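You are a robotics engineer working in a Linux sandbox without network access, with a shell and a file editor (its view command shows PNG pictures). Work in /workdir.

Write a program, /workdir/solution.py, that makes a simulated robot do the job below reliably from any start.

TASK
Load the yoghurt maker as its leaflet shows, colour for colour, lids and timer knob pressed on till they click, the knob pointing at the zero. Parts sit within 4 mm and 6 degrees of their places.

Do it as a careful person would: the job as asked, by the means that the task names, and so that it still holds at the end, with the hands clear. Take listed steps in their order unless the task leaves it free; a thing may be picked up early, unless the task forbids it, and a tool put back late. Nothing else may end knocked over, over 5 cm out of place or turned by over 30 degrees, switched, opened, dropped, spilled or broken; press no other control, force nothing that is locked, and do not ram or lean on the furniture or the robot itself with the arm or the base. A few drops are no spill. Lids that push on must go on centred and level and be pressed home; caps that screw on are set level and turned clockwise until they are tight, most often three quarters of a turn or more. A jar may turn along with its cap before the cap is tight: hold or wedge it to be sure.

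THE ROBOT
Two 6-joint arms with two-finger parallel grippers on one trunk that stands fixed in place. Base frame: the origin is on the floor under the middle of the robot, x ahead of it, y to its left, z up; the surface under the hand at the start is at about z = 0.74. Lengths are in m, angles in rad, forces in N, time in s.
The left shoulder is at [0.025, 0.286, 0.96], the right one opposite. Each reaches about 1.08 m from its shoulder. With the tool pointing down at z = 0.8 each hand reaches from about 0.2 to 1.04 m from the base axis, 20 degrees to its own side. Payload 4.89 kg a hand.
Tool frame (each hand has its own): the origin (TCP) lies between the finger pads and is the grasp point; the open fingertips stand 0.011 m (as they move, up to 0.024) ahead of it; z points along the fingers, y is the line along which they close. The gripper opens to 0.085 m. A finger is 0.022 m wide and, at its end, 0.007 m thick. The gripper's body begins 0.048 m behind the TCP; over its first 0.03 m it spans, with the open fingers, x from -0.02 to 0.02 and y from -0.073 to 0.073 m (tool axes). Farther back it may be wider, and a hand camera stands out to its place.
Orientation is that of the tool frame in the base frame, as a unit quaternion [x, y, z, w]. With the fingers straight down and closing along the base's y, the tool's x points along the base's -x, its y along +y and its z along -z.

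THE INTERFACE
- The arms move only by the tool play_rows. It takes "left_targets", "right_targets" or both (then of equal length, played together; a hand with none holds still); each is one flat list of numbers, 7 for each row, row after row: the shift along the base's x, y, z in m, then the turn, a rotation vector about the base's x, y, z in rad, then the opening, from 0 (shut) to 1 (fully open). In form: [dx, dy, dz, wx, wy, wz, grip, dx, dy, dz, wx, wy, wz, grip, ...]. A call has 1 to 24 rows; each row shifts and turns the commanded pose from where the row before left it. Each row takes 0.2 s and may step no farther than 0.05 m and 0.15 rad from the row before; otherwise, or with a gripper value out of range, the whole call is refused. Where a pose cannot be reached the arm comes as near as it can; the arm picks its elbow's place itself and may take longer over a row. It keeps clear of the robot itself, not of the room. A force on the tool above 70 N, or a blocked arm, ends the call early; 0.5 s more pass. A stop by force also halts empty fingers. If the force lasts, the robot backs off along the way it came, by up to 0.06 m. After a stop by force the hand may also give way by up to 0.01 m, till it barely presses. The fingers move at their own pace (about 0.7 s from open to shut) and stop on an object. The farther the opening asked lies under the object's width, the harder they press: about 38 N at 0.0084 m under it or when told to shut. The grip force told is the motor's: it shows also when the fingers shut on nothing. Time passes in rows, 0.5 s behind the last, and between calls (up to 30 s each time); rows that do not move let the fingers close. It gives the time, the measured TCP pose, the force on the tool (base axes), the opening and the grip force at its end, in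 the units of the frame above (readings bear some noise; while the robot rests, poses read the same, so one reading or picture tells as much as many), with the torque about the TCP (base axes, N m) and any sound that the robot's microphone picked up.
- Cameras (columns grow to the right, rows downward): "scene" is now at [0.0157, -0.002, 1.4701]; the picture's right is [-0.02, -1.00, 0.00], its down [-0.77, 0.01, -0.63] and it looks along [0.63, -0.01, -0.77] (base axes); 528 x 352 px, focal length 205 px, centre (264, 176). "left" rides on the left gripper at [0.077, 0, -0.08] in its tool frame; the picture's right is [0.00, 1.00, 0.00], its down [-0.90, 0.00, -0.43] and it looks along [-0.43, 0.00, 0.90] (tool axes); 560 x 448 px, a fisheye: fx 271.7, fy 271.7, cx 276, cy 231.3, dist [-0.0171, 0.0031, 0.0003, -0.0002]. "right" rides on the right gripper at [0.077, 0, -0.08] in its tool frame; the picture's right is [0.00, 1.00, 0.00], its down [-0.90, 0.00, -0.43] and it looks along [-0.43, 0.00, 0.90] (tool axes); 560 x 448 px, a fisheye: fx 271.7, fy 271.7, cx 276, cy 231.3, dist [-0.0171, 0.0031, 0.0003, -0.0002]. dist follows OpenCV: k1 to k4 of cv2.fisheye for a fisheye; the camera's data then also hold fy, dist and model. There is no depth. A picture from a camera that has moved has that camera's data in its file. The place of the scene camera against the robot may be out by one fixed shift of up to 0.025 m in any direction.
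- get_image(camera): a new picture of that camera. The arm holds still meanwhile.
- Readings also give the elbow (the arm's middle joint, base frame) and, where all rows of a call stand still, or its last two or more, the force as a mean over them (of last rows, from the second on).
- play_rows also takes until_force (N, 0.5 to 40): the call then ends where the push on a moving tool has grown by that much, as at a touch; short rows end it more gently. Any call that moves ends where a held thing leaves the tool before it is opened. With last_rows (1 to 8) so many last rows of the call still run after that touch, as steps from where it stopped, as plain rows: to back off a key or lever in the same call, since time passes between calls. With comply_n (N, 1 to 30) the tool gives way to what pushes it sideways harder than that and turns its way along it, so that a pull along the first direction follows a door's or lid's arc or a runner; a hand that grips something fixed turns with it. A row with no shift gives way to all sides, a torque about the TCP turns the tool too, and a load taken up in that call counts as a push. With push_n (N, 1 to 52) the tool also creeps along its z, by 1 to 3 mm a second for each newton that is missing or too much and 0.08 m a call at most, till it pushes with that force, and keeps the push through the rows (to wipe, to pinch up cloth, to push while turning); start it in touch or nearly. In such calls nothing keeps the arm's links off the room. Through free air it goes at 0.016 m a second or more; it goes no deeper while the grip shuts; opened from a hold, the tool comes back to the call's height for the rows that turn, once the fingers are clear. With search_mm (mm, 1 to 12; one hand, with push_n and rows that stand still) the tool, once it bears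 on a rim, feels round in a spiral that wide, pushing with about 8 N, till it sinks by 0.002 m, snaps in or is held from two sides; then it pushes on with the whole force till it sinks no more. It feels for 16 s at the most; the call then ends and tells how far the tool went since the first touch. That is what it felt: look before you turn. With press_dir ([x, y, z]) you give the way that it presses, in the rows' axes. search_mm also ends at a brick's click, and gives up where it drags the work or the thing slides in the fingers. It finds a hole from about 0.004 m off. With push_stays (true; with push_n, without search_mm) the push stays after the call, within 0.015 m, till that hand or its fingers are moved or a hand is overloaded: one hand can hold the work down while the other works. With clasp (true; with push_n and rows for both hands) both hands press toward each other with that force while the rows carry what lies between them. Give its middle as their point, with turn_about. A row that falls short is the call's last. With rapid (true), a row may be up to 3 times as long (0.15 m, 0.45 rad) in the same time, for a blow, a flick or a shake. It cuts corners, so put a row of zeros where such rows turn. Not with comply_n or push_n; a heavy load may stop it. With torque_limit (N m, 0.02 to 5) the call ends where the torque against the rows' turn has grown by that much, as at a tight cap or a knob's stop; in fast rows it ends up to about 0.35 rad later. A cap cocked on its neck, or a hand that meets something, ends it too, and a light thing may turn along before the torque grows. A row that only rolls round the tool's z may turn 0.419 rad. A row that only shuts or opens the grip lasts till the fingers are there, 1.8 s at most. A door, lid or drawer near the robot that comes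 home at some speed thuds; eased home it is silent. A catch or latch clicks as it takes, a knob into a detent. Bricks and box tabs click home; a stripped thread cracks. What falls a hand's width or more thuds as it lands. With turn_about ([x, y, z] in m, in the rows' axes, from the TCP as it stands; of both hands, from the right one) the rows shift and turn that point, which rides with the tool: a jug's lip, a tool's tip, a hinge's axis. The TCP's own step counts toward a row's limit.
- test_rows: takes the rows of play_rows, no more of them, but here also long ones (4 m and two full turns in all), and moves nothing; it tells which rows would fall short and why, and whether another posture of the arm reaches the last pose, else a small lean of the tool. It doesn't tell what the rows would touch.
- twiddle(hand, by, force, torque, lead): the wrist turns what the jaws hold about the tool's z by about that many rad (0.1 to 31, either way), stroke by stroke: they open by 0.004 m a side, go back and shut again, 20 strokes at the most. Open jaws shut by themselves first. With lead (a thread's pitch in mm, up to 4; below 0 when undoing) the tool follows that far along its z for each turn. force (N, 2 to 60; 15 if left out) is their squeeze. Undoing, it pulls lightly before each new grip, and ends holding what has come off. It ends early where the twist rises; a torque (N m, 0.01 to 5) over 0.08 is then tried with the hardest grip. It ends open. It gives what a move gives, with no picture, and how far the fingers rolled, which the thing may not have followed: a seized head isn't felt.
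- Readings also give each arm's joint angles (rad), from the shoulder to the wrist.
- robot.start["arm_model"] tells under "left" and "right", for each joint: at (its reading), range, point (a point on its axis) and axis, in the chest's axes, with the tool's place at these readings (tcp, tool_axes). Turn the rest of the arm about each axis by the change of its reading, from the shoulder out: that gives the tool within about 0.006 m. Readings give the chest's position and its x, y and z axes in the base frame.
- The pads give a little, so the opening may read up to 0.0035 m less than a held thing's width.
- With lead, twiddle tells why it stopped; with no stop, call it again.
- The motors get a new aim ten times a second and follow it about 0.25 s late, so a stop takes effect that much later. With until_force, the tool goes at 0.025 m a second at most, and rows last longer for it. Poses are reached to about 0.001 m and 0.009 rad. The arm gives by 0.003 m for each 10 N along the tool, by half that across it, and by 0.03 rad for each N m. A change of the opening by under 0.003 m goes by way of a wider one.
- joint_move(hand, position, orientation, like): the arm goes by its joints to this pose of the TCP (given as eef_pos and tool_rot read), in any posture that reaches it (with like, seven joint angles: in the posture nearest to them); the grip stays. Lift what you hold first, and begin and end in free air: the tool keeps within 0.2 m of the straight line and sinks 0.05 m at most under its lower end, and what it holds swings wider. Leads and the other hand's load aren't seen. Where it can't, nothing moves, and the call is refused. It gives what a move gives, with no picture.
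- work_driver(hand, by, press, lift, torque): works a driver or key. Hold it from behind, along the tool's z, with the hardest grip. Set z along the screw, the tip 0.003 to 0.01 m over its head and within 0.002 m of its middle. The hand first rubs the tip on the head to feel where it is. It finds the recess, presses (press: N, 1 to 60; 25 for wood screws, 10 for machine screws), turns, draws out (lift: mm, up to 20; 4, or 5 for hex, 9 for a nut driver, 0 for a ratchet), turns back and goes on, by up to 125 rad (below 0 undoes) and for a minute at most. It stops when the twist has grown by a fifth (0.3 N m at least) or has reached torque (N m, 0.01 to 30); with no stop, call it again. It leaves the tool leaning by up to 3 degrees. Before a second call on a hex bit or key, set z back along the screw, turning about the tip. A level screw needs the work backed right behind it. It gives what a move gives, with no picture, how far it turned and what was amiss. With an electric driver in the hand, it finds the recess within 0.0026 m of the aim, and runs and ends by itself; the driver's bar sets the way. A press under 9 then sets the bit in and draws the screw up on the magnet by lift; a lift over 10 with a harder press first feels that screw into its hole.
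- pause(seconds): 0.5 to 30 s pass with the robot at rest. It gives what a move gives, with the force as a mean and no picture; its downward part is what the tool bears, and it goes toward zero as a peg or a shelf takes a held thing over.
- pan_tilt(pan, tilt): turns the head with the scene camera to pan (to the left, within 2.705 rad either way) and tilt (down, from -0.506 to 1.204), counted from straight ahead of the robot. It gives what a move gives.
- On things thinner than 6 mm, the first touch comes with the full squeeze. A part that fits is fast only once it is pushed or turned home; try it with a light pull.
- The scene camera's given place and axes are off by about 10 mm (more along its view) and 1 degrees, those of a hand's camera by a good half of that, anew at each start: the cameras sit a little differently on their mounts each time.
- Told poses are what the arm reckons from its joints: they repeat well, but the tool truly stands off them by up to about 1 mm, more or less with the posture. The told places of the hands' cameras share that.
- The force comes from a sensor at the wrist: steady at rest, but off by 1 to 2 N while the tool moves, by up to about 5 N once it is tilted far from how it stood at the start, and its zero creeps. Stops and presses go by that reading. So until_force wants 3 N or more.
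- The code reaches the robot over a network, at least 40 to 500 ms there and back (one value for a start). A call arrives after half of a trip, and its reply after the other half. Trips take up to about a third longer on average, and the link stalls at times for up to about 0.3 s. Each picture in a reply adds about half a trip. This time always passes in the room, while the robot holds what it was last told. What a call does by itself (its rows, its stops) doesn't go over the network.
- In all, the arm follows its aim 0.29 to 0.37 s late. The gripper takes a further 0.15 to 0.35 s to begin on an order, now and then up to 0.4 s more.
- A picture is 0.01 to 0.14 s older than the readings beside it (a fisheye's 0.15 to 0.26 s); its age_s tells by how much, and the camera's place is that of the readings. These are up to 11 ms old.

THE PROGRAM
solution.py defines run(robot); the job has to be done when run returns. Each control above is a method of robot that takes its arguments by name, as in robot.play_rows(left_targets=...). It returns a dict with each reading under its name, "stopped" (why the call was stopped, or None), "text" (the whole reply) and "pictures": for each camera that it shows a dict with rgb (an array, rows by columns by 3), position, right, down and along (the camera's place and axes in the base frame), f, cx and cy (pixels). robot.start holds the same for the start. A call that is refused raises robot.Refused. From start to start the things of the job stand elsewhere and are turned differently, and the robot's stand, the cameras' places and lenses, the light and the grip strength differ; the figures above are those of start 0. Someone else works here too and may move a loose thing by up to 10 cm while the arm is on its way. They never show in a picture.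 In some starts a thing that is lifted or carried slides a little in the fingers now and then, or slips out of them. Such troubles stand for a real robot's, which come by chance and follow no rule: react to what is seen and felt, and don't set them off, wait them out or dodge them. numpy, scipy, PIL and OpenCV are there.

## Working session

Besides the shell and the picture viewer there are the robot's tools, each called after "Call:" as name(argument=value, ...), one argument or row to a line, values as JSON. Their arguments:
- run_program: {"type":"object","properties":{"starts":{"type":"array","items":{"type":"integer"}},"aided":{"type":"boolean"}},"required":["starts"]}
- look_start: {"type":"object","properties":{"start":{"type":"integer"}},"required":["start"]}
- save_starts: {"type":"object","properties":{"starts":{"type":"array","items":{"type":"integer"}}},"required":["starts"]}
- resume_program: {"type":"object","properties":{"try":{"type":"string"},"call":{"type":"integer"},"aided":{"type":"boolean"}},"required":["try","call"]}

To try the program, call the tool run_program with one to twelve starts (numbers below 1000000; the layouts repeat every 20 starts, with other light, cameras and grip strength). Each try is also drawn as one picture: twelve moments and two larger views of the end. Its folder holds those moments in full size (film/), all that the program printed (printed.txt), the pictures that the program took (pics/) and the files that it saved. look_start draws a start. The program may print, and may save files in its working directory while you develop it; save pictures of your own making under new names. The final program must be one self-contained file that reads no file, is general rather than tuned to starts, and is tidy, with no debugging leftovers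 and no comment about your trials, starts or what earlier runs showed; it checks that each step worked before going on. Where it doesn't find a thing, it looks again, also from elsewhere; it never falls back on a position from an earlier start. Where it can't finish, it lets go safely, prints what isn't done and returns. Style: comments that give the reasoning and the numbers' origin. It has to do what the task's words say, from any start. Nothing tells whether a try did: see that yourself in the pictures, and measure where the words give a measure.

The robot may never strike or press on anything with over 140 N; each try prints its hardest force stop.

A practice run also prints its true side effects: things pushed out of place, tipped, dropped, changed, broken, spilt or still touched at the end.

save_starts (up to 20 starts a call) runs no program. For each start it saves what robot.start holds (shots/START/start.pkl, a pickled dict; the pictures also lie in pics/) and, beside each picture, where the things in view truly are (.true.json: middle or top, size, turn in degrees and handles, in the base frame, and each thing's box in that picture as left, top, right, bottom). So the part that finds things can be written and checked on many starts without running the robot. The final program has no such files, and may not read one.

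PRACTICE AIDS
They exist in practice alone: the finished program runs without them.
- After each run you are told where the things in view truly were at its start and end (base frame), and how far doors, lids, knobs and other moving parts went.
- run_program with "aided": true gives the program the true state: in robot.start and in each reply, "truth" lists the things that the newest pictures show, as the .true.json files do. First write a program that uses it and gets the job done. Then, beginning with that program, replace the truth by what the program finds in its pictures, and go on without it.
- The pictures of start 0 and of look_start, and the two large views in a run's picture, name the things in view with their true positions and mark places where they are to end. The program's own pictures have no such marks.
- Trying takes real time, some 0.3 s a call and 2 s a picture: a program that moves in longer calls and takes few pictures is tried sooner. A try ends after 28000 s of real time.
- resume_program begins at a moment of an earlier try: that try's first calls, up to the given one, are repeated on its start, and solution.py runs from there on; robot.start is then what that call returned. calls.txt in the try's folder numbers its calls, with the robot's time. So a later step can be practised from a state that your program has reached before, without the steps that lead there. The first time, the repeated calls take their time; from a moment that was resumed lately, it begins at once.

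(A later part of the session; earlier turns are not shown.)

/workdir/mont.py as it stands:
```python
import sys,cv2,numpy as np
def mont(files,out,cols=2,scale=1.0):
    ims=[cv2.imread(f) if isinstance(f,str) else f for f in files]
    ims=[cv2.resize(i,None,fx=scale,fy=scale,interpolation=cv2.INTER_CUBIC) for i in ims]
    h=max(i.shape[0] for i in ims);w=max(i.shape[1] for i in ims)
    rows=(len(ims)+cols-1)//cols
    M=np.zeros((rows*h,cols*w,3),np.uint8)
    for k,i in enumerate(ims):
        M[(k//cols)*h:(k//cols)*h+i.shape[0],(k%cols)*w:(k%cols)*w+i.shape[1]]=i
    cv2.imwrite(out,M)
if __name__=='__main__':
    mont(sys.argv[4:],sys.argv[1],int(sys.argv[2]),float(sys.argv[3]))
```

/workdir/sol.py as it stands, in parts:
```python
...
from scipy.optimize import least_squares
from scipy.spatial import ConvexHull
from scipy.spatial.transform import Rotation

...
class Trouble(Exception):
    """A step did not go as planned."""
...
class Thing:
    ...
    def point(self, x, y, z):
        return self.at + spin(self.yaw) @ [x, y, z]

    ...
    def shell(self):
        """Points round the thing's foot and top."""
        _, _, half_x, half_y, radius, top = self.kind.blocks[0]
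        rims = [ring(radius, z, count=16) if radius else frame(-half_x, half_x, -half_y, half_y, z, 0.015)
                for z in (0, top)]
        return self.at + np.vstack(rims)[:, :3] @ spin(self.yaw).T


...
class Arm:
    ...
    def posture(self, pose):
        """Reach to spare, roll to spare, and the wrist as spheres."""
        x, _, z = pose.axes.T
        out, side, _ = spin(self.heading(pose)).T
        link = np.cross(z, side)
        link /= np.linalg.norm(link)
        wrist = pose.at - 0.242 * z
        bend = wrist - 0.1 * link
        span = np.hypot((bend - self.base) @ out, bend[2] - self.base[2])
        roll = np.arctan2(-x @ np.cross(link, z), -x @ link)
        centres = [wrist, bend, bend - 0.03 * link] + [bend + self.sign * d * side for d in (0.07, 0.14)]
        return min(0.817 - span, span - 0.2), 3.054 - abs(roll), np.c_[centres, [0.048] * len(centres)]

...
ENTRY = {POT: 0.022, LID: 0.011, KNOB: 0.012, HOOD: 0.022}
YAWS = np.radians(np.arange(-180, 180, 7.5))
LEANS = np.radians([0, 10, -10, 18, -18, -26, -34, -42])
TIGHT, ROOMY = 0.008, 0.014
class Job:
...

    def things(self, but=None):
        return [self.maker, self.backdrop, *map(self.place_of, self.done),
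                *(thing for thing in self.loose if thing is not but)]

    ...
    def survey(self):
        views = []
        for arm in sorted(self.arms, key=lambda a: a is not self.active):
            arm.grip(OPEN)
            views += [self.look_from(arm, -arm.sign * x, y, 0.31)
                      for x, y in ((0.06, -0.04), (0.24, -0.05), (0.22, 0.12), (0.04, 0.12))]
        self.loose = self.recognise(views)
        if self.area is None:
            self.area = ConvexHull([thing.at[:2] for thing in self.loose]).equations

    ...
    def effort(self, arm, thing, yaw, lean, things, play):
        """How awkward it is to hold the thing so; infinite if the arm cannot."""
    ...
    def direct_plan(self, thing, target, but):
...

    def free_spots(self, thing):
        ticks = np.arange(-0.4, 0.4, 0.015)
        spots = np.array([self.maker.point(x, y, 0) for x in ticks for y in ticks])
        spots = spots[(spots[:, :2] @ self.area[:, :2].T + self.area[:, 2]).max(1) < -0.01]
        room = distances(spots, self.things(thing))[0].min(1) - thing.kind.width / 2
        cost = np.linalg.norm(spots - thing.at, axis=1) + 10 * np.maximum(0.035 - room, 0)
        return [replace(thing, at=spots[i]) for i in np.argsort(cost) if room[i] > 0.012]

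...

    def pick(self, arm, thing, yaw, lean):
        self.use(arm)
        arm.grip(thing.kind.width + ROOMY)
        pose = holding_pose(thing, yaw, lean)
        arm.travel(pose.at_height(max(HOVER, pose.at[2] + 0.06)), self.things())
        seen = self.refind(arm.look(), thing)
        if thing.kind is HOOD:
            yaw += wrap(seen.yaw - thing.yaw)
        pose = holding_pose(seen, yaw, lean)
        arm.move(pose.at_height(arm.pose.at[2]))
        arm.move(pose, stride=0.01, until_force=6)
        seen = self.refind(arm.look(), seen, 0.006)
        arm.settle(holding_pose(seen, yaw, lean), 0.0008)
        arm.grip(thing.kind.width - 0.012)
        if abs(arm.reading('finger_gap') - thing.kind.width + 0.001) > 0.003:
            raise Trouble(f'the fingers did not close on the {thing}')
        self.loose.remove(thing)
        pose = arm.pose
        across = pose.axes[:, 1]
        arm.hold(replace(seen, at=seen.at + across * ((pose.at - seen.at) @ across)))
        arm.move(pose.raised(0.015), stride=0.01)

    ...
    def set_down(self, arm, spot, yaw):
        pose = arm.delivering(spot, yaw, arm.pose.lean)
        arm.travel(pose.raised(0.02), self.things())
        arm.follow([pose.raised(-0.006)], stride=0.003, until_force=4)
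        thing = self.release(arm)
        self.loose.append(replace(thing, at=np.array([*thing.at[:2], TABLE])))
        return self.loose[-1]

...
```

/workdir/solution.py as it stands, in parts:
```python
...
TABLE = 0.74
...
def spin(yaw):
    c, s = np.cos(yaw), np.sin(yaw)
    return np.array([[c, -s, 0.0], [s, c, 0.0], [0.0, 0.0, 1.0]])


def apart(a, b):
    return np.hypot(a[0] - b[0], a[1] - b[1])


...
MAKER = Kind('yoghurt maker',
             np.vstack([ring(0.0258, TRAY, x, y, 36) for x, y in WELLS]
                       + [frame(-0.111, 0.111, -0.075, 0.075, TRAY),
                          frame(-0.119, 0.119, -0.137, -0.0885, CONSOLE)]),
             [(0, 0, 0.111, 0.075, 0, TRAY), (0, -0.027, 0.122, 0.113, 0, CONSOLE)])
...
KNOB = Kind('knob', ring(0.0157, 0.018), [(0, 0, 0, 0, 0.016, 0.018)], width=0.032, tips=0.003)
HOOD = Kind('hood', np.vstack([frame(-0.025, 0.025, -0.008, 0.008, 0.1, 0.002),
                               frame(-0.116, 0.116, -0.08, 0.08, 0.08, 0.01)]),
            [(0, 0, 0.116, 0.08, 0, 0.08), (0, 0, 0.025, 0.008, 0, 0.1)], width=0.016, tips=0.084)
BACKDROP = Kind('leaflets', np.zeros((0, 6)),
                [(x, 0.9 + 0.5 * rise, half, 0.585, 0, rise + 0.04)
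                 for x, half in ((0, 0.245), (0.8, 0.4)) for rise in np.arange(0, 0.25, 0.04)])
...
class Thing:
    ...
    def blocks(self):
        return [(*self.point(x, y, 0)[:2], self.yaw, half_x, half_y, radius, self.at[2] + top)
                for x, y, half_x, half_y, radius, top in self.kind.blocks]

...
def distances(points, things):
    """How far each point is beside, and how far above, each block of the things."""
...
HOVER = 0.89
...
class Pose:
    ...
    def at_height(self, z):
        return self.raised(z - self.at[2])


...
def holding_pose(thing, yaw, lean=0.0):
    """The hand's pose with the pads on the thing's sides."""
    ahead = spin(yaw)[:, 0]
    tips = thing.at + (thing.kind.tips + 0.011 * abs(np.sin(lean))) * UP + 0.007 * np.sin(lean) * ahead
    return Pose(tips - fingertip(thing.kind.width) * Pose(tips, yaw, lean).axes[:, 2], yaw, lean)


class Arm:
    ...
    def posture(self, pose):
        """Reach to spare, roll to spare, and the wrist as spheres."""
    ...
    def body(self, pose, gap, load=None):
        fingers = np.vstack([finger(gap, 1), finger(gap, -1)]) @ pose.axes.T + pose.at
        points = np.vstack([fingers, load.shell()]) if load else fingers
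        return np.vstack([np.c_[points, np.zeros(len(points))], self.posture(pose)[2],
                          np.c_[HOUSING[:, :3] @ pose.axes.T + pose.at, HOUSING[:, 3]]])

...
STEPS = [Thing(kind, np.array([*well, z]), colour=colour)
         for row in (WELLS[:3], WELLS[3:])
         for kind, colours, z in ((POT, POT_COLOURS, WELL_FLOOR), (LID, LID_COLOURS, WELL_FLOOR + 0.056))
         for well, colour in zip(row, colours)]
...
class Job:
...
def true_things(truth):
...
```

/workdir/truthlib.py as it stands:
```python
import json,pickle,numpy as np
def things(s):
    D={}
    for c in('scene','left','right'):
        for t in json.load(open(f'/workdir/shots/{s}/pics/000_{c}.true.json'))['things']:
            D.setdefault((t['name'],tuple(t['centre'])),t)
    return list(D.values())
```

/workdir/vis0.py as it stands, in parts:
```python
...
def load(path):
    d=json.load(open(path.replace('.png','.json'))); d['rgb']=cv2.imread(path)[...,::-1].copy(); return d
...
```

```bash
                s.truth=true_things(r.get('truth')); arm=s.job.active
                s.log.append(dict(n=s.n,cam=kw['camera'],stack=stack,truth=r.get('truth'),mount=arm and arm.mount,pose=arm and (arm.pose.at,arm.pose.yaw,arm.pose.lean),gap=arm and arm.reading('finger_gap'),
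                    load=plain(arm and arm.carried()),maker=plain(s.job.maker),done=[STEPS.index(x) for x in s.job.done],loose=[plain(t) for t in s.job.loose]))
            elif name=='play_rows':
                h='left' if 'left_targets' in kw else 'right'
                heard=[l for l in r['text'].split('\n') if 'heard' in l]
                s.calls.append(f"{s.n} {h[0]} {'/'.join(stack)} rows={len(kw[h+'_targets'])//7} {[(k,v) for k,v in kw.items() if 'targets' not in k]} pos={r[h+'_eef_pos']} F={r[h+'_wrist_force']} gap={r[h+'_finger_gap']} {r[h+'_grasp_force']} {r['stopped'] or ''} {heard or ''}")
            return r
        return call
def near(spy,thing):
    c=[t for t in spy.truth if t.kind is thing.kind]
    return min(c,key=lambda t:np.linalg.norm(t.at-thing.at)) if c else None
def diff(a,b): return f'{np.round((a.at-b.at)*1000,1)}'+(f' {np.degrees(wrap(2*(a.yaw-b.yaw))/2 if a.kind is HOOD else wrap(a.yaw-b.yaw)):.1f}deg' if a.kind in(HOOD,KNOB,MAKER) else '')
class Dev(Job):
    def note(s,*a): s.robot.calls.append('   # '+' '.join(map(str,a)))
    def look_from(s,*a):
        v=super().look_from(*a); v.truth=s.robot.truth; return v
    def do(s,step):
        s.note('=====',STEPS.index(step),step); return super().do(step)
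#CHEAT
    def recognise(s,views):
        out=[]; placed=[s.place_of(x) for x in s.done]
        for v in views:
            for t in v.truth:
                if t.kind is not MAKER and t.at[2]<0.745 and not any(o.kind is t.kind and apart(o.at,t.at)<0.01 for o in out): out.append(replace(t,at=np.array([*t.at[:2],TABLE])))
        s.note('survey',len(out)); return out
    def refind(s,view,thing,span=0.012):
        t=near(s.robot,thing)
        try: e=super().refind(view,thing,span)
        except Trouble: e=None
        s.note('refind',thing,'prior-true',t and diff(thing,t),'est-true',e and t and diff(e,t),'tilt',t and t.tilt)
        if t is None: return e or thing
        if apart(t.at,thing.at)>span+0.002: raise Trouble('moved (truth)')
        if e is None or apart(e.at,t.at)>0.0025:
            s.note('VISION FAIL'); return replace(thing,at=np.array([*t.at[:2],thing.at[2]]),yaw=thing.yaw+wrap(2*(t.yaw-thing.yaw))/2 if t.kind is HOOD else t.yaw)
        return e
    def check_maker(s,view):
        m=s.maker; t=near(s.robot,m)
        try: super().check_maker(view)
        except Trouble: s.note('VISION FAIL maker')
        s.note('maker change',diff(s.maker,m),'est-true',t and diff(s.maker,t))
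        if t and apart(s.maker.at,t.at)>0.0025: s.note('VISION FAIL maker off'); s.maker=m if apart(m.at,t.at)<0.002 else t
#ENDCHEAT
def run(robot):
    spy=Spy(robot); job=spy.job=Dev(spy); t0=_time.time()
    try: job.work()
    except Exception: print(traceback.format_exc()[-900:])
    print('done',len(job.done),'calls',spy.n,'pics',len(spy.log),'fails',sum('FAIL' in c for c in spy.calls),'wall',round(_time.time()-t0),'cpu',round(_time.process_time()))
    pickle.dump(spy.log,open('log.pkl','wb')); open('trace.txt','w').write('\n'.join(spy.calls))
E
cat > build.py <<'E'
import sys,re
s=open('sol.py').read(); m=sys.argv[1]
if m!='final':
    t=open('devtail.py').read()
    if m=='log': t=re.sub(r'#CHEAT.*?#ENDCHEAT\n','',t,flags=re.S)
    s+=t
open('solution.py','w').write(s)
E
python3 build.py cheat
cat > t2.py <<'E'
from solution import *
from truthlib import things
import time
class R: pass
for s in range(20):
    r=R(); r.start=pickle.load(open(f'shots/{s}/start.pkl','rb'))
    T=[]
    for t in true_things(things(s)+things(s+20)+things(s+40)):
        if not any(o.kind is t.kind and apart(o.at,t.at)<0.01 for o in T): T.append(replace(t,at=np.array([*t.at[:2],TABLE])))
    J=Job(r); J.maker=[t for t in T if t.kind is MAKER][0]; J.backdrop=replace(J.maker,kind=BACKDROP); J.loose=[t for t in T if t.kind is not MAKER]
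    J.area=ConvexHull([t.at[:2] for t in J.loose]).equations
    out=[]
    def pick(arm,thing,yaw,lean):
        J.active=arm; p=holding_pose(thing,yaw,lean); b=arm.body(p,thing.kind.width+ROOMY)
        room=(np.maximum(*distances(b,J.things(thing)))-b[:,3:]).min()
        out.append(f'{arm.side[0]}{thing.kind.name[0].upper()}{np.degrees(lean):.0f}/{room*1000:.0f}/{arm.posture(p)[0]*1000:.0f}' if lean or room<0.008 else arm.side[0]); J.loose.remove(thing)
    def set_down(arm,spot,end): J.loose.append(spot); return spot
    J.pick=pick; J.set_down=set_down; J.insert=lambda arm,step,end,lean:J.done.append(step)
    t0=time.time()
    try:
        for st in STEPS: J.do(st)
    except Trouble as e: out.append(str(e))
    print(s,len(T),' '.join(out),round(time.time()-t0,1))
E
python3 t2.py
```

```text
0 15 r r r r r r r r r r r r rK-42/26/27 r r 2.4
1 15 r r r r r r l l l r rL10/80/60 r rL-42/105/23 r lK-10/12/52 l l 3.6
2 15 r r r r r r r l l rL10/31/52 r r rL10/103/35 r r r 3.1
3 15 r r r r r r r r r r r r rK18/14/35 r l 2.9
4 15 r r r r r r l l l r r rL-26/12/49 r rK-34/84/33 r l 3.1
5 15 r r r r r r r r r r r r r r 2.1
6 15 r r r r r r r r l l l rL18/31/50 r rK18/63/32 l l 3.3
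7 15 r r r r r r r r l rL18/10/38 r r rL-26/57/27 r no hand can get at the knob 3.0
8 15 r r r r r r r r l r r rL18/60/59 r lK-10/8/36 r r 3.4
9 15 l l l r r r r r r r r rL-26/20/29 r rK-42/3/30 r l 3.1
10 15 r r r r r r l l l l l lL18/16/48 l l l 2.7
11 15 r r r r r r r r l lL-10/9/40 r rL10/86/63 r rL-42/54/25 r rK-34/24/24 r l 4.3
12 15 r r r r r r r r r r r r rK-26/25/34 r r 2.6
13 15 r r r r r r r r r r r rL10/27/43 r r r 2.6
14 15 r r r r r r r l l l r lL-10/9/38 l lK10/13/42 r l 3.6
15 15 r r r r r r r r r r r r rK10/48/36 l l 2.6
16 15 r r r r r r r r l rL18/44/42 r r rL-42/45/12 r rK-42/17/26 r l 3.5
17 15 r r r r r r r r r r r r rK-26/16/32 r r 2.9
18 15 r r r r r r r l l l l l l l 2.3
19 15 r r r r r r r l l r r rL-34/14/31 r rK-26/25/35 r l 3.3
```

```bash
cd /workdir; cat > t3.py <<'E'
from solution import *
from truthlib import things
class R: pass
s=7
r=R(); r.start=pickle.load(open(f'shots/{s}/start.pkl','rb'))
T=[]
for t in true_things(things(s)+things(s+20)+things(s+40)):
    if not any(o.kind is t.kind and apart(o.at,t.at)<0.01 for o in T): T.append(replace(t,at=np.array([*t.at[:2],TABLE])))
J=Job(r); J.maker=m=[t for t in T if t.kind is MAKER][0]; J.backdrop=replace(J.maker,kind=BACKDROP); J.loose=[t for t in T if t.kind in(KNOB,HOOD)]; J.done=STEPS[:12]
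for t in T: print(t,t.at,np.round((t.at-m.at)@spin(m.yaw),3),np.degrees(t.yaw))
print([t for t in things(7)+things(27)+things(47) if 'leaflet' in t['name']][:1])
k=[t for t in T if t.kind is KNOB][0]
th=J.things(k); names=[str(t) for t in th for b in t.blocks()]
for arm in J.arms:
  for lean in np.radians([-30,-34,-38,-42,-46,-50,-55]):
    best=[]
    for yaw in np.radians(np.arange(-180,180,2)):
        p=holding_pose(k,yaw,lean); reach,roll,_=arm.posture(p); reach=min(reach,arm.posture(p.at_height(HOVER))[0])
        if roll<0.05: continue
        b=arm.body(p,0.046); D=np.maximum(*distances(b,th))-b[:,3:]; i,j=np.unravel_index(D.argmin(),D.shape)
        best.append((round(reach*1000,1),round(np.degrees(yaw)),round(roll,2),round(D.min()*1000),names[j],i-len(b)))
    print(arm.side,round(np.degrees(lean)),sorted(best)[::-1][:1], sorted([b for b in best if b[3]>0])[::-1][:1])
E
python3 t3.py;  python3 mont.py v/a.png 3 1 shots/7/pics/000_scene.png shots/7/pics/000_left.png shots/7/pics/000_right.png shots/27/pics/000_scene.png shots/27/pics/000_left.png shots/27/pics/000_right.png
```

```text
pink pot [0.456 0.12  0.74 ] [-0.282 -0.098  0.   ] -174.0
brown pot [0.479 0.01  0.74 ] [-0.188 -0.16   0.   ] -121.0
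white pot [0.547 0.195 0.74 ] [-0.271  0.019  0.   ] 125.00000000000001
pink pot [0.552 0.059 0.74 ] [-0.171 -0.074  0.   ] 35.0
brown pot [0.637 0.181 0.74 ] [-0.197  0.073  0.   ] 42.0
white pot [0.655 0.281 0.74 ] [-0.255  0.156  0.   ] -144.0
hood [0.854 0.146 0.74 ] [-0.019  0.201  0.   ] -52.0
red lid [ 0.949 -0.05   0.74 ] [0.187 0.13  0.   ] -131.0
brown lid [ 0.905 -0.208  0.74 ] [ 0.267 -0.013  0.   ] 31.0
blue lid [ 0.787 -0.244  0.74 ] [ 0.209 -0.122  0.   ] 141.0
red lid [ 0.876 -0.329  0.74 ] [ 0.332 -0.119  0.   ] 121.0
brown lid [ 0.891 -0.109  0.74 ] [0.187 0.047 0.   ] 148.0
blue lid [ 1.008 -0.102  0.74 ] [0.265 0.135 0.   ] 148.0
knob [1.045 0.034 0.74 ] [0.195 0.257 0.   ] 247.0
yoghurt maker [ 0.72509188 -0.00990812  0.74      ] [0. 0. 0.] -45.0
[{'name': 'yoghurt maker leaflet', 'centre': [1.022, 0.286, 0.873], 'size': [0.42, 0.193, 0.265], 'yaw': -45.0, 'tilt': 0, 'foot_top_z': [0.74, 1.005], 'box': [140, 48, 248, 156]}]
left -30 [(np.float64(-20.0), 156, np.float64(0.08), -12, 'hood', np.int64(-1))] [(np.float64(-28.1), 178, np.float64(0.12), 2, 'hood', np.int64(-1))]
left -34 [(np.float64(-6.8), 156, np.float64(0.08), -19, 'hood', np.int64(-1))] [(np.float64(-46.7), -158, np.float64(0.54), 1, 'hood', np.int64(-14))]
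left -38 [(np.float64(5.1), 156, np.float64(0.07), -25, 'hood', np.int64(-1))] [(np.float64(-42.3), -156, np.float64(0.57), 2, 'hood', np.int64(-14))]
left -42 [(np.float64(13.2), 156, np.float64(0.07), -33, 'hood', np.int64(-1))] [(np.float64(-40.2), -154, np.float64(0.59), 2, 'brown lid', np.int64(-9))]
left -46 [(np.float64(19.6), 156, np.float64(0.06), -37, 'hood', np.int64(-1))] [(np.float64(-68.4), -140, np.float64(0.85), 2, 'brown lid', np.int64(-9))]
left -50 [(np.float64(24.2), 156, np.float64(0.05), -45, 'hood', np.int64(-9))] [(np.float64(-93.8), -130, np.float64(1.08), 5, 'blue lid', np.int64(-9))]
left -55 [(np.float64(27.3), 154, np.float64(0.06), -67, 'hood', np.int64(-9))] [(np.float64(-118.4), -122, np.float64(1.29), 6, 'blue lid', np.int64(-9))]
right -30 [(np.float64(-46.8), -154, np.float64(0.06), 5, 'hood', np.int64(-14))] [(np.float64(-46.8), -154, np.float64(0.06), 5, 'hood', np.int64(-14))]
right -34 [(np.float64(-33.6), -154, np.float64(0.05), 4, 'hood', np.int64(-14))] [(np.float64(-33.6), -154, np.float64(0.05), 4, 'hood', np.int64(-14))]
right -38 [(np.float64(-21.9), -152, np.float64(0.08), 2, 'blue lid', np.int64(-9))] [(np.float64(-21.9), -152, np.float64(0.08), 2, 'blue lid', np.int64(-9))]
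right -42 [(np.float64(-13.7), -152, np.float64(0.07), -16, 'blue lid', np.int64(-9))] [(np.float64(-22.0), -134, np.float64(0.37), 4, 'blue lid', np.int64(-9))]
right -46 [(np.float64(-7.3), -152, np.float64(0.07), -31, 'blue lid', np.int64(-9))] [(np.float64(-16.0), -134, np.float64(0.35), 3, 'blue lid', np.int64(-9))]
right -50 [(np.float64(-2.5), -152, np.float64(0.06), -36, 'blue lid', np.int64(-9))] [(np.float64(-11.7), -134, np.float64(0.33), 1, 'yoghurt maker', np.int64(-9))]
right -55 [(np.float64(0.6), -150, np.float64(0.07), -36, 'blue lid', np.int64(-9))] [(np.float64(-18.7), -126, np.float64(0.42), 6, 'yoghurt maker', np.int64(-9))]
```

View /workdir/v/a.png

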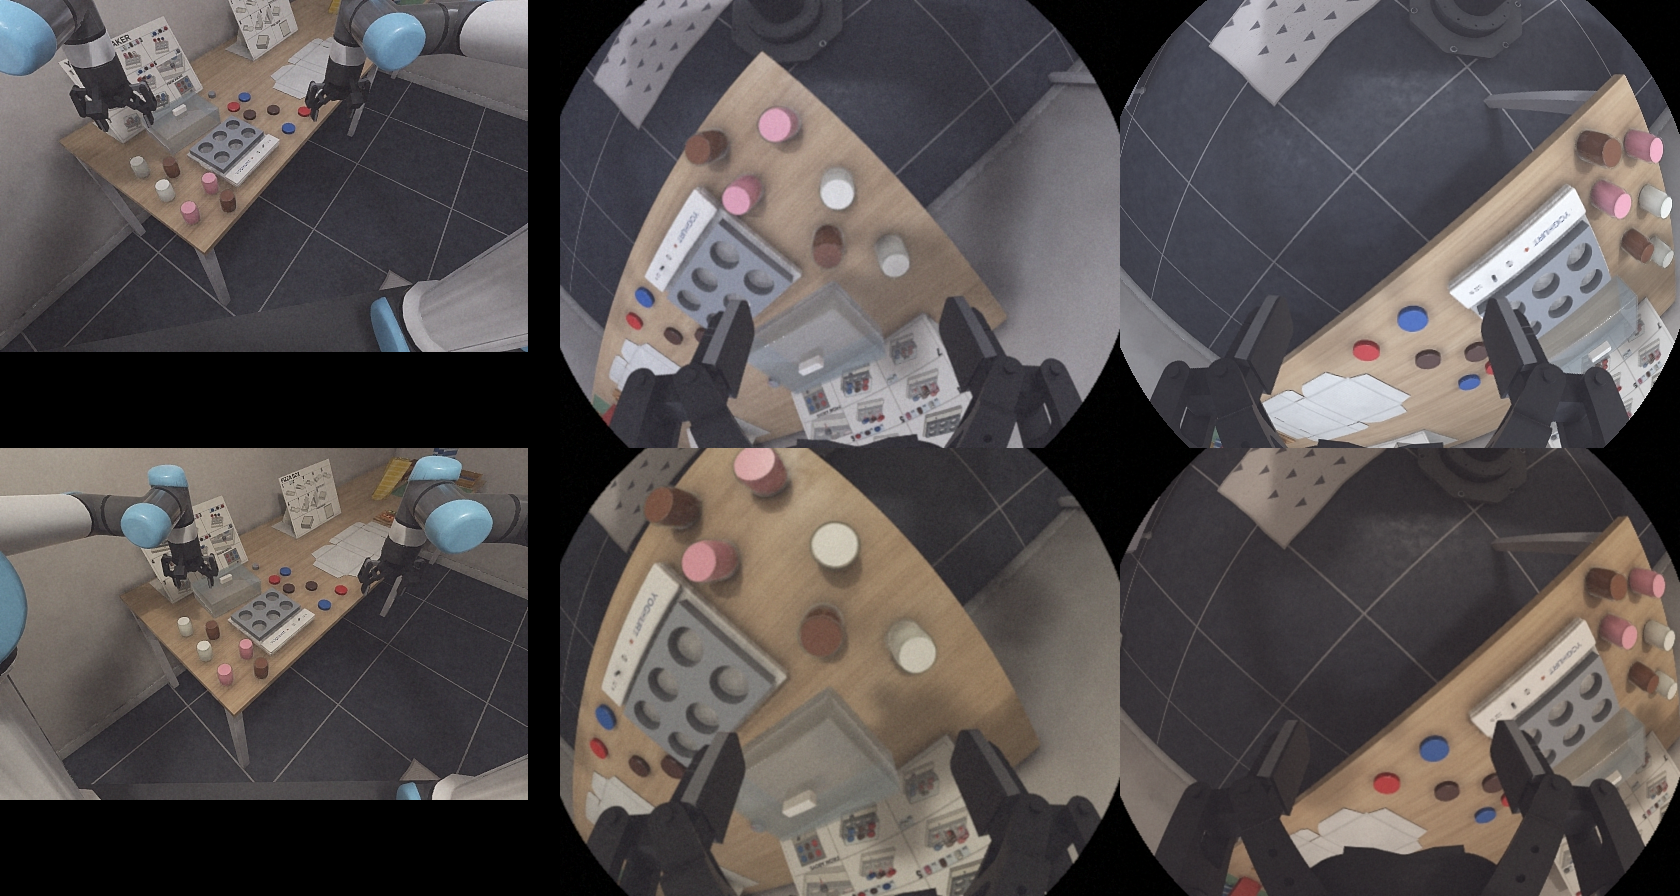

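```bash
cd /workdir; python3 - <<'E'
s=open('sol.py').read()
a=s.index("    def free_spots(self, thing):"); b=s.index("    def pick(self, arm, thing, yaw, lean):")
s=s[:a]+'''    def best_grasp(self, thing, things):
        yaws = thing.yaw + np.array([0, np.pi]) if thing.kind is HOOD else YAWS
        return min(((self.effort(arm, thing, yaw, lean, things, ROOMY), arm, yaw, lean)
                    for arm in self.arms for lean in LEANS for yaw in yaws), key=lambda grasp: grasp[0])

    def free_spots(self, thing):
        ticks = np.arange(-0.4, 0.4, 0.02)
        spots = [replace(thing, at=self.maker.point(x, y, 0)) for x in ticks for y in ticks]
        spots = [spot for spot in spots if (self.area @ [*spot.at[:2], 1]).max() < -0.04]
        others = self.things(thing)
        shells = np.vstack([other.shell() for other in others])
        rooms = [min(distances(spot.shell(), others)[0].min(), distances(shells, [spot])[0].min()) for spot in spots]
        costs = [apart(spot.at, thing.at) + 10 * max(0.035 - room, 0) for spot, room in zip(spots, rooms)]
        return [spots[i] for i in np.argsort(costs) if rooms[i] > 0.012]

    def shift(self, thing, suits):
        things = self.things(thing)
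        cost, arm, yaw, lean = self.best_grasp(thing, things)
        turns = (0.0,) if thing.kind is HOOD else np.radians(np.arange(-60, 61, 10))
        for spot in self.free_spots(thing) if cost < np.inf else ():
            cost, turn = min((self.effort(arm, spot, yaw + turn, lean, things, TIGHT) + abs(turn), turn)
                             for turn in turns)
            spot = replace(spot, yaw=spot.yaw + turn)
            if cost < np.inf and suits(spot):
                self.pick(arm, thing, yaw, lean)
                return self.set_down(arm, spot, yaw + turn)
        raise Trouble(f'the {thing} cannot be shifted')

    def bring_near(self, thing, target):
        if np.isinf(self.best_grasp(thing, self.things(thing))[0]):
            for other in sorted(self.loose, key=lambda other: apart(other.at, thing.at))[1:]:
                cost, arm, yaw, lean = self.best_grasp(thing, self.things(thing, other))
                if cost < np.inf:
                    self.shift(other, lambda spot: self.handy(spot) and self.effort(
                        arm, thing, yaw, lean, [*self.things(thing, other), spot], ROOMY) < cost + 1)
                    break
        return self.shift(thing, lambda spot: self.handy(spot) and self.direct_plan(spot, target, thing)[0] < np.inf)

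    def handy(self, thing):
        return min(apart(thing.at, arm.base) for arm in self.arms) < 0.86

'''+s[b:]
s=s.replace('''    def things(self, but=None):
        return [self.maker, self.backdrop, *map(self.place_of, self.done),
                *(thing for thing in self.loose if thing is not but)]''','''    def things(self, *but):
        return [self.maker, self.backdrop, *map(self.place_of, self.done),
                *(thing for thing in self.loose if thing not in but)]''')
s=s.replace("ConvexHull([thing.at[:2] for thing in self.loose]).equations","ConvexHull(np.vstack([thing.shell()[:, :2] for thing in self.loose])).equations")
s=s.replace('''        centres = [wrist, bend, bend - 0.03 * link] + [bend + self.sign * d * side for d in (0.07, 0.14)]
''','''        forearm = bend + self.sign * 0.134 * side
        centres = [wrist, bend, bend - 0.025 * link, (bend + forearm) / 2,
                   *(forearm + share * (self.base - forearm) for share in (0, 0.1, 0.2, 0.3))]
''')
s=s.replace("np.radians(np.arange(-180, 180, 7.5))","np.radians(np.arange(-180, 180, 5))").replace("-34, -42])","-34, -42, -48])")
open('sol.py','w').write(s)
t=open('t2.py').read().replace("ConvexHull([t.at[:2] for t in J.loose])","ConvexHull(np.vstack([t.shell()[:,:2] for t in J.loose]))").replace("def set_down(arm,spot,end): J.loose.append(spot);","def set_down(arm,spot,end): J.loose.append(spot); out.append(str(np.round((spot.at-J.maker.at)@spin(J.maker.yaw),2)[:2]));")
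open('t2.py','w').write(t)
E
python3 build.py cheat; python3 t2.py
```

```text
0 15 r r r r r r r r r r r r rK-42/27/24 [0.18 0.1 ] r r 4.3
1 15 r r r r r r l l l r rL10/79/61 [0.3 0. ] r rL-42/105/23 [0.3 0. ] r lK-10/12/53 [0.18 0.04] l l 7.3
2 15 r r r r r r r l l rL10/30/52 [0.3  0.04] r r rL10/104/35 [0.3  0.04] r r r 6.0
3 15 r r r r r r r r r r r r rK18/14/35 [0.18 0.1 ] l l 5.1
4 15 r r r r r r l l l r r rL-26/12/49 [0.18 0.08] r rK-34/89/30 [0.18 0.08] r l 5.6
5 15 r r r r r r r r r r r r r r 3.0
6 15 r r r r r r r r l r r rL18/30/49 [0.32 0.06] r rK18/62/32 [0.18 0.18] l l 5.4
7 15 r r r r r r r r l rL18/10/38 [ 0.18 -0.04] r r rL-26/60/26 [0.18 0.02] r the hood cannot be shifted 6.2
8 15 r r r r r r r r l r r rL18/60/58 [0.18 0.14] r lK-10/8/36 [0.18 0.14] r r 6.1
9 15 r r r r r r r r r r r rL-26/20/29 [0.18 0.06] r rK-48/5/28 [0.18 0.06] r l 5.8
10 15 r r r r r r l l l l l lL18/16/48 [0.18 0.08] l l l 4.6
11 15 r r r r r r r r l lL-10/9/40 [0.18 0.04] r rL10/87/64 [ 0.3  -0.02] r rL-42/53/25 [0.18 0.04] r rK-34/27/24 [0.18 0.04] r l 8.7
12 15 r r r r r r r r r r r r rK-26/24/32 [0.18 0.14] r r 4.4
13 15 r r r r r r r r r r r rL10/29/42 [0.18 0.08] r r r 4.5
14 15 r r r r r r r l l l r lL-10/9/38 [0.18 0.08] l lK10/12/41 [0.18 0.1 ] l l 6.0
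15 15 r r r r r r r r r r r r rK10/48/36 [0.18 0.18] l l 4.8
16 15 r r r r r r r r l rL18/40/41 [ 0.18 -0.1 ] r r rL-48/61/17 [0.18 0.04] r rK-42/16/30 [0.18 0.04] r l 6.6
17 15 r r r r r r r r r r r r rK-26/16/32 [0.18 0.14] r r 4.4
18 15 r r r r r r r l l l l l l l 3.6
19 15 r r r r r r r l l r r rL-34/14/29 [0.18 0.06] r rK-26/25/36 [0.18 0.06] r l 5.1
```

```bash
cd /workdir; cat >> t3.py <<'E'
print('---')
J.area=ConvexHull(np.vstack([t.shell()[:,:2] for t in T if t.kind is not MAKER])).equations
h=[t for t in T if t.kind is HOOD][0]
print(J.best_grasp(k,J.things(k,h))[::2], J.best_grasp(k,J.things(k,h))[3], J.best_grasp(h,J.things(h)))
cost,arm,yaw,lean=J.best_grasp(k,J.things(k,h))
for sp in J.free_spots(h): print(np.round((sp.at-m.at)@spin(m.yaw),2),J.effort(arm,k,yaw,lean,[*J.things(k,h),sp],ROOMY))
E
python3 t3.py | sed -n '/---/,$p'
```

```text
---
(np.float64(3.3041292482102067), np.float64(2.6179938779914944)) -0.7330382858376184 (np.float64(0.3681517869981185), <solution.Arm object at 0x7fd514d0f230>, np.float64(-0.9075712110370514), np.float64(0.0))
[-0.02  0.2   0.  ] inf
[0.  0.2 0. ] inf
[-0.04  0.2   0.  ] inf
[0.02 0.2  0.  ] inf
[-0.06  0.2   0.  ] inf
[-0.08  0.2   0.  ] inf
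[-0.1  0.2  0. ] inf
[0.04 0.2  0.  ] inf
```

```bash
cd /workdir; python3 - <<'E'
s=open('sol.py').read()
s=s.replace('''        ticks = np.arange(-0.4, 0.4, 0.02)
        spots = [replace(thing, at=self.maker.point(x, y, 0)) for x in ticks for y in ticks]
        spots = [spot for spot in spots if (self.area @ [*spot.at[:2], 1]).max() < -0.04]
''','''        spots = [replace(thing, at=at) for at in self.area]
''')
s=s.replace('''            self.area = ConvexHull(np.vstack([thing.shell()[:, :2] for thing in self.loose])).equations
''','''            self.area = self.table_area()

    def table_area(self):
        shells = np.vstack([thing.shell() for thing in (self.maker, *self.loose)])
        local = (shells - self.maker.at) @ spin(self.maker.yaw)
        (left, front, _), (right, back, _) = local.min(0) + 0.07, local.max(0) - 0.07
        return [self.maker.point(x, y, 0) for x in np.arange(left, right, 0.02) for y in np.arange(front, back, 0.02)]
''').replace("from scipy.spatial import ConvexHull\n","")
open('sol.py','w').write(s)
t=open('t2.py').read().replace("ConvexHull(np.vstack([t.shell()[:,:2] for t in J.loose])).equations","J.table_area()")
open('t2.py','w').write(t)
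E
python3 build.py cheat; python3 t2.py
```

```text
0 15 r r r r r r r r r r r r rK-42/27/24 [0.19 0.12] r r 4.5
1 15 r r r r r r l l l r rL10/79/61 [0.32 0.  ] r rL-42/105/23 [0.32 0.  ] r lK-10/12/53 [0.18 0.04] l l 7.1
2 15 r r r r r r r l l rL10/30/52 [0.19 0.1 ] r r rL10/104/35 [0.19 0.1 ] r r r 5.4
3 15 r r r r r r r r r r r r rK18/14/35 [0.18 0.09] r l 4.5
4 15 r r r r r r l l l r r rL-26/12/49 [0.18 0.08] r rK-34/89/30 [0.18 0.08] r l 5.3
5 15 r r r r r r r r r r r r r r 3.1
6 15 r r r r r r r r l r r rL18/30/49 [0.18 0.17] l lK10/33/32 [0.18 0.19] l l 5.7
7 15 r r r r r r r r l rL18/10/38 [ 0.18 -0.05] r r rL-26/60/26 [0.18 0.01] r the hood cannot be shifted 5.9
8 15 r r r r r r r r l r r rL18/60/58 [0.18 0.14] r lK-10/8/36 [0.18 0.14] r r 5.6
9 15 r r r r r r r r r r r rL-26/20/29 [0.19 0.05] r rK-48/5/28 [0.19 0.05] r l 5.3
10 15 r r r r r r l l l l l lL18/16/48 [0.18 0.1 ] l l l 4.7
11 15 r r r r r r r r l lL-10/9/40 [0.18 0.03] r rL10/87/64 [ 0.3  -0.03] r rL-42/53/25 [0.18 0.03] r rK-34/27/24 [0.18 0.03] r l 8.4
12 15 r r r r r r r r r r r r rK-26/24/32 [0.15 0.15] r r 4.9
13 15 r r r r r r r r r r r rL10/29/42 [0.17 0.09] r r r 5.0
14 15 r r r r r r r l l l r lL-10/9/38 [0.19 0.08] l lK10/12/41 [0.19 0.1 ] l l 6.3
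15 15 r r r r r r r r r r r r rK10/48/36 [0.18 0.17] l l 5.4
16 15 r r r r r r r r l rL18/40/41 [ 0.3  -0.03] r r rL-48/61/17 [0.18 0.03] r rK-42/16/30 [0.18 0.03] r l 7.6
17 15 r r r r r r r r r r r r rK-26/16/32 [0.18 0.14] r r 5.1
18 15 r r r r r r r l l l l l l l 4.1
19 15 r r r r r r r l l r r rL-34/14/29 [0.19 0.07] r rK-26/25/36 [0.19 0.07] r l 6.2
```

Call:
run_program(
  starts=[4],
  aided=true,
)

```text
start 4: the program ran to its end; ended at 703 s after 360 calls; force stops 0; side effects: none; picture: runs/011_start4/film.png
truly, at the start (base frame, m): pink yoghurt pot middle [0.597, 0.226, 0.773], turned 3.0 degrees; brown yoghurt pot middle [0.442, 0.032, 0.773], turned 5.0 degrees; white yoghurt pot middle [0.344, 0.071, 0.773], turned -125.0 degrees; pink yoghurt pot middle [0.665, 0.331, 0.773], turned 22.0 degrees; brown yoghurt pot middle [0.49, 0.103, 0.773], turned 119.0 degrees; white yoghurt pot middle [0.409, 0.145, 0.773], turned -160.0 degrees; clear hood middle [0.801, 0.125, 0.79], turned 137.0 degrees; red pot lid middle [0.893, -0.219, 0.747], turned 30.0 degrees; brown pot lid middle [0.836, -0.309, 0.747], turned 159.0 degrees; blue pot lid middle [0.705, -0.253, 0.747], turned -120.0 degrees; red pot lid middle [0.769, -0.356, 0.747], turned -131.0 degrees; brown pot lid middle [0.84, -0.1, 0.747], turned 161.0 degrees; blue pot lid middle [0.953, -0.024, 0.747], turned -53.0 degrees; timer knob middle [1.003, -0.079, 0.749], turned -138.0 degrees; yoghurt maker middle [0.636, -0.029, 0.761], turned -45.0 degrees; yoghurt maker leaflet middle [0.955, 0.261, 0.873], turned -47.0 degrees
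truly, at the end (base frame, m): pink yoghurt pot middle [0.578, 0.015, 0.793], turned 148.0 degrees; brown yoghurt pot middle [0.629, -0.035, 0.793], turned -89.0 degrees; white yoghurt pot middle [0.681, -0.086, 0.793], turned 100.0 degrees; pink yoghurt pot middle [0.63, 0.066, 0.793], turned 127.0 degrees; brown yoghurt pot middle [0.681, 0.016, 0.793], turned 114.0 degrees; white yoghurt pot middle [0.732, -0.035, 0.793], turned -160.0 degrees; clear hood middle [0.654, -0.009, 0.81], turned 135.0 degrees; red pot lid middle [0.63, 0.066, 0.823], turned 135.0 degrees; brown pot lid middle [0.681, 0.016, 0.823], turned 156.0 degrees; blue pot lid middle [0.732, -0.035, 0.823], turned -144.0 degrees; red pot lid middle [0.578, 0.015, 0.823], turned 55.0 degrees; brown pot lid middle [0.629, -0.035, 0.823], turned 56.0 degrees; blue pot lid middle [0.681, -0.086, 0.823], turned -178.0 degrees; timer knob middle [0.613, -0.129, 0.78], turned -46.0 degrees
truly, parts that move: pizza box lid flap turns from 90 (shut) to 0 (open) degrees: 0 at the start, 0 to 0 on the way, 0 at the end; pizza box left lid wing turns from 90 (shut) to 0 (open) degrees: 0 at the start, 0 to 0 on the way, 0 at the end; pizza box lid turns from 90 (shut) to 0 (open) degrees: 0 at the start, 0 to 0 on the way, 0 at the end; pizza box right lid wing turns from 90 (shut) to 0 (open) degrees: 0 at the start, 0 to 0 on the way, 0 at the end
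done 14 calls 360 pics 83 fails 6 wall 319 cpu 17
```

View /workdir/runs/011_start4/film.png

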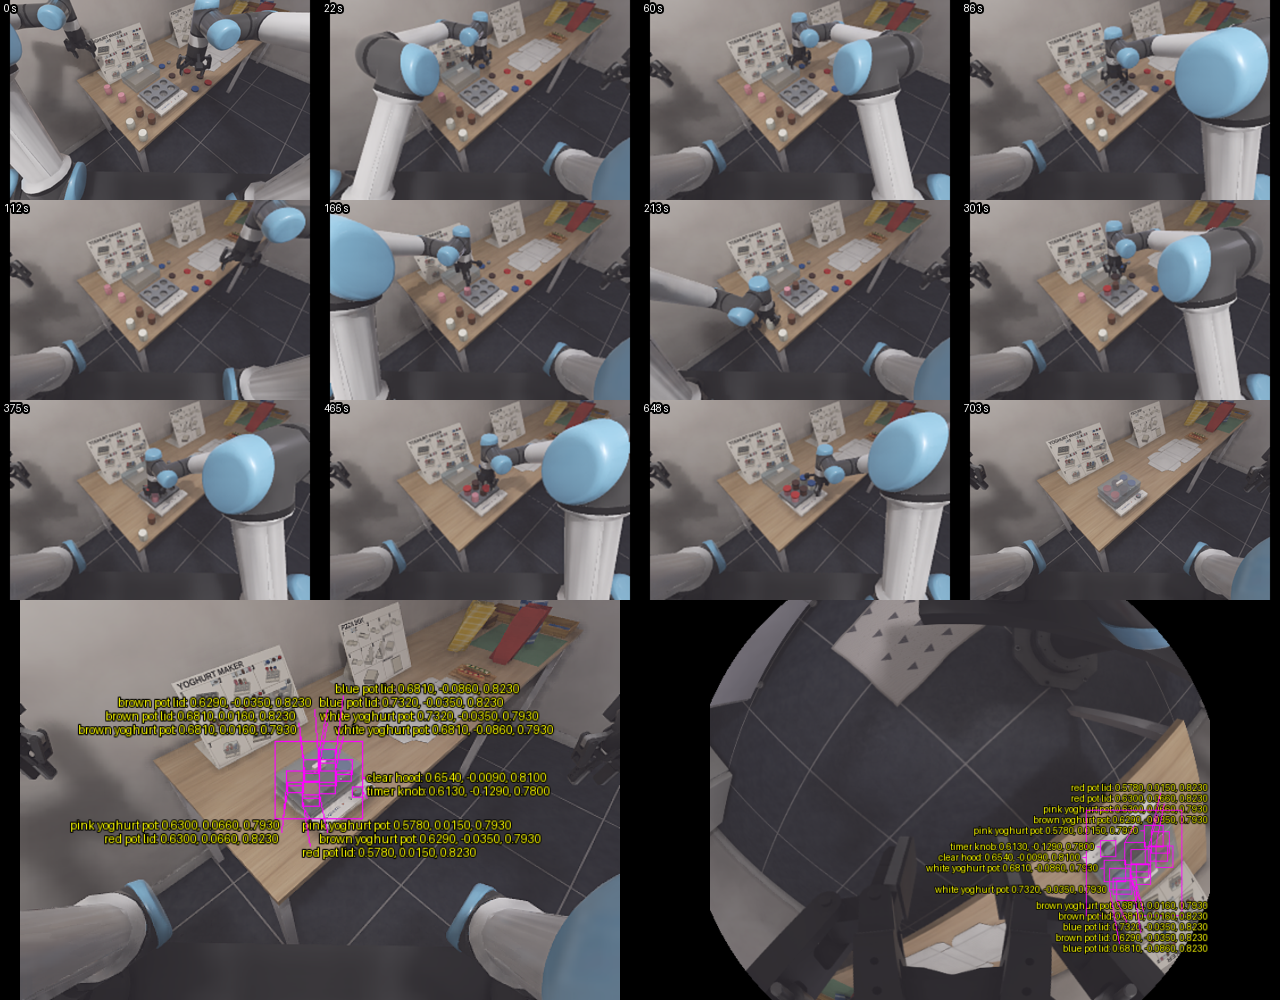

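```bash
cd /workdir; ls runs/011_start4; grep '#' runs/011_start4/trace.txt | cut -c1-150
```

```text
calls.txt
film
film.png
log.pkl
pics
printed.txt
solution.py
trace.txt
   # survey 14
   # ===== 0 pink pot
   # refind pink pot prior-true [0. 0. 0.] est-true [1.  0.3 0. ] tilt 0
   # refind pink pot prior-true [1.  0.3 0. ] est-true [0.8 0.2 0. ] tilt 0
   # refind pink pot prior-true [ 0.  -0.1 -0.2] est-true [-0.3  0.3 -0.2] tilt 1
   # maker change [-0.5  0.3  0. ] 0.1deg est-true [-0.3  0.5  0. ] 0.0deg
   # refind pink pot prior-true [-0.6 -0.6  0. ] est-true [0.2 0.  0. ] tilt 0
   # ===== 1 brown pot
   # refind brown pot prior-true [0. 0. 0.] est-true [0.  0.5 0. ] tilt 0
   # refind brown pot prior-true [0.  0.5 0. ] est-true [-0.3  0.5  0. ] tilt 0
   # refind brown pot prior-true [ 0.1  0.6 -0.3] est-true [ 0.4  0.7 -0.3] tilt 1
   # maker change [-0.1  0.1  0. ] -0.1deg est-true [-0.4  0.6  0. ] -0.1deg
   # refind brown pot prior-true [-1. -0.  0.] est-true [0.2 0.1 0. ] tilt 0
   # ===== 2 white pot
   # refind white pot prior-true [0. 0. 0.] est-true [ 0.8 -0.3  0. ] tilt 0
   # refind white pot prior-true [ 0.8 -0.3  0. ] est-true [ 0.7 -0.   0. ] tilt 0
   # refind white pot prior-true [-0.3 -0.3 -0.4] est-true [-0.4 -0.1 -0.4] tilt 1
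   # maker change [ 0.3 -0.1  0. ] 0.1deg est-true [-0.2  0.5  0. ] 0.0deg
   # refind white pot prior-true [-0.2  0.4  0. ] est-true [0.1 0.6 0. ] tilt 0
   # ===== 3 red lid
   # refind red lid prior-true [0. 0. 0.] est-true [-0.4 -0.3  0. ] tilt 0
   # refind red lid prior-true [-0.4 -0.3  0. ] est-true [-1.1 -0.3  0. ] tilt 0
   # refind red lid prior-true [ 0.3 -1.2  0.5] est-true [ 1.4 -2.2  0.5] tilt 1
   # VISION FAIL
   # maker change [0.4 0.  0. ] -0.0deg est-true [0.2 0.5 0. ] 0.0deg
   # refind red lid prior-true [0.  0.5 0. ] est-true [ 0.6 -1.2  0. ] tilt 0
   # ===== 4 brown lid
   # refind brown lid prior-true [0. 0. 0.] est-true [-0.3 -0.5  0. ] tilt 0
   # refind brown lid prior-true [-0.3 -0.5  0. ] est-true [-1.3 -0.2  0. ] tilt 0
   # refind brown lid prior-true [-1.8  0.6 -0.6] est-true [-0.6  0.4 -0.6] tilt 0
   # maker change [ 0.  -0.4  0. ] -0.1deg est-true [0.2 0.2 0. ] -0.1deg
   # refind brown lid prior-true [-0.3 -0.5  0. ] est-true [-0.9 -0.   0. ] tilt 0
   # ===== 5 blue lid
   # refind blue lid prior-true [0. 0. 0.] est-true [-0.3 -0.9  0. ] tilt 0
   # refind blue lid prior-true [-0.3 -0.9  0. ] est-true [-0.7 -0.5  0. ] tilt 0
   # refind blue lid prior-true [-1.1  0.5  0. ] est-true [-1.3  0.8  0. ] tilt 1
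   # maker change [ 0.2 -0.   0. ] 0.2deg est-true [0.5 0.2 0. ] 0.0deg
   # refind blue lid prior-true [-0.6  0.   0. ] est-true [-0.3  0.6  0. ] tilt 0
   # ===== 6 pink pot
   # refind pink pot prior-true [0. 0. 0.] est-true [0.9 0.4 0. ] tilt 0
   # refind pink pot prior-true [0.9 0.4 0. ] est-true [0.4 0.2 0. ] tilt 0
   # refind pink pot prior-true [-0.9  0.6 -0.3] est-true [-0.4  0.7 -0.3] tilt 0
   # maker change [-0.2  0.4  0. ] -0.1deg est-true [0.2 0.5 0. ] -0.1deg
   # refind pink pot prior-true [-0.5 -0.   0. ] est-true [-0.3  0.2  0. ] tilt 0
   # ===== 7 brown pot
   # refind brown pot prior-true [0. 0. 0.] est-true [ 0.7 -0.2  0. ] tilt 0
   # refind brown pot prior-true [ 0.7 -0.2  0. ] est-true [ 1.3 -0.3  0. ] tilt 0
   # refind brown pot prior-true [-0.4 -1.3  0. ] est-true [ 0.3 -0.4  0. ] tilt 1
   # maker change [-1.4  1.3  0. ] 0.1deg est-true [-1.2  1.8  0. ] 0.1deg
   # refind brown pot prior-true [-0.4  0.6  0. ] est-true [ 0.2 -0.2  0. ] tilt 0
   # ===== 8 white pot
   # refind white pot prior-true [0. 0. 0.] est-true [ 0.1 -0.1  0. ] tilt 0
   # refind white pot prior-true [ 0.1 -0.1  0. ] est-true [0.3 0.2 0. ] tilt 0
   # refind white pot prior-true [-0.3 -0.3 -0.3] est-true [-0.  -0.2 -0.3] tilt 1
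   # maker change [ 1.5 -1.3  0. ] -0.0deg est-true [0.3 0.5 0. ] 0.0deg
   # refind white pot prior-true [-0.3 -0.2  0. ] est-true [0.  0.2 0. ] tilt 0
   # ===== 9 red lid
   # refind red lid prior-true [0. 0. 0.] est-true [-0.7  0.6  0. ] tilt 0
   # refind red lid prior-true [-0.7  0.6  0. ] est-true [-1.3  0.6  0. ] tilt 0
   # refind red lid prior-true [ 0.9 -0.3  0.5] est-true [1.8 0.1 0.5] tilt 0
   # maker change [-0.1 -0.2  0. ] -0.1deg est-true [0.2 0.3 0. ] -0.1deg
   # refind red lid prior-true [1.5 0.7 0. ] est-true [1.8 0.9 0. ] tilt 0
   # ===== 10 brown lid
   # refind brown lid prior-true [0. 0. 0.] est-true [ 0.2 -0.6  0. ] tilt 0
   # refind brown lid prior-true [ 0.2 -0.6  0. ] est-true [-0.9 -0.9  0. ] tilt 0
   # refind brown lid prior-true [-0.1  1.4  0.6] est-true [0.  1.7 0.6] tilt 0
   # maker change [-1.2  1.4  0. ] 0.2deg est-true [-1.   1.7  0. ] 0.1deg
   # refind brown lid prior-true [-0.2  1.4  0. ] est-true [0.1 1.6 0. ] tilt 0
   # ===== 11 blue lid
   # refind blue lid prior-true [0. 0. 0.] est-true [0.5 1.  0. ] tilt 0
   # refind blue lid prior-true [0.5 1.  0. ] est-true [0.5 1.  0. ] tilt 0
   # refind blue lid prior-true [1.  0.6 0. ] est-true [ 0.3 -1.2  0. ] tilt 0
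   # refind blue lid prior-true [ 0.3 -1.2  0. ] est-true [-0.1 -1.1  0. ] tilt 0
   # refind blue lid prior-true [-0.2  2.2 -2.4] est-true [ 0.3  0.9 -2.4] tilt 1
   # maker change [ 1.8 -1.2  0. ] -0.1deg est-true [0.7 0.5 0. ] 0.0deg
   # refind blue lid prior-true [0.1 0.7 0. ] est-true [-0.1  1.8  0. ] tilt 0
   # ===== 12 knob
   # refind knob prior-true [0. 0. 0.] 0.0deg est-true [-0.1  0.5  0. ] -1.3deg tilt 0
   # refind knob prior-true [-0.1  0.5  0. ] -1.3deg est-true [-0.2  0.   0. ] -0.5deg tilt 0
   # refind knob prior-true [0.4 0.3 0. ] -0.2deg est-true [ 1.7 -0.4  0. ] 3.1deg tilt 0
   # refind knob prior-true [ 1.7 -0.4  0. ] 3.1deg est-true [ 2.3 -0.8  0. ] 8.9deg tilt 0
   # refind knob prior-true [0.6 1.8 0.5] 8.2deg est-true None tilt 1
   # VISION FAIL
   # maker change [-0.8 -0.8  0. ] -0.0deg est-true [-0.1 -0.3  0. ] -0.0deg
   # refind knob prior-true [ 0.9 -0.  -1. ] 1.0deg est-true [ 0.1  0.3 -1. ] 1.2deg tilt 0
   # ===== 13 hood
   # refind hood prior-true [0. 0. 0.] 0.0deg est-true None tilt 0
   # VISION FAIL
   # refind hood prior-true [0. 0. 0.] 0.0deg est-true None tilt 0
   # VISION FAIL
   # refind hood prior-true [-0.4  0.3  0.4] 0.1deg est-true None tilt 0
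   # VISION FAIL
   # maker change [-0.9  1.1  0. ] -0.1deg est-true [-1.   0.7  0. ] -0.1deg
   # refind hood prior-true [ 0.1 -0.2  0. ] -0.1deg est-true None tilt 0
   # VISION FAIL
```

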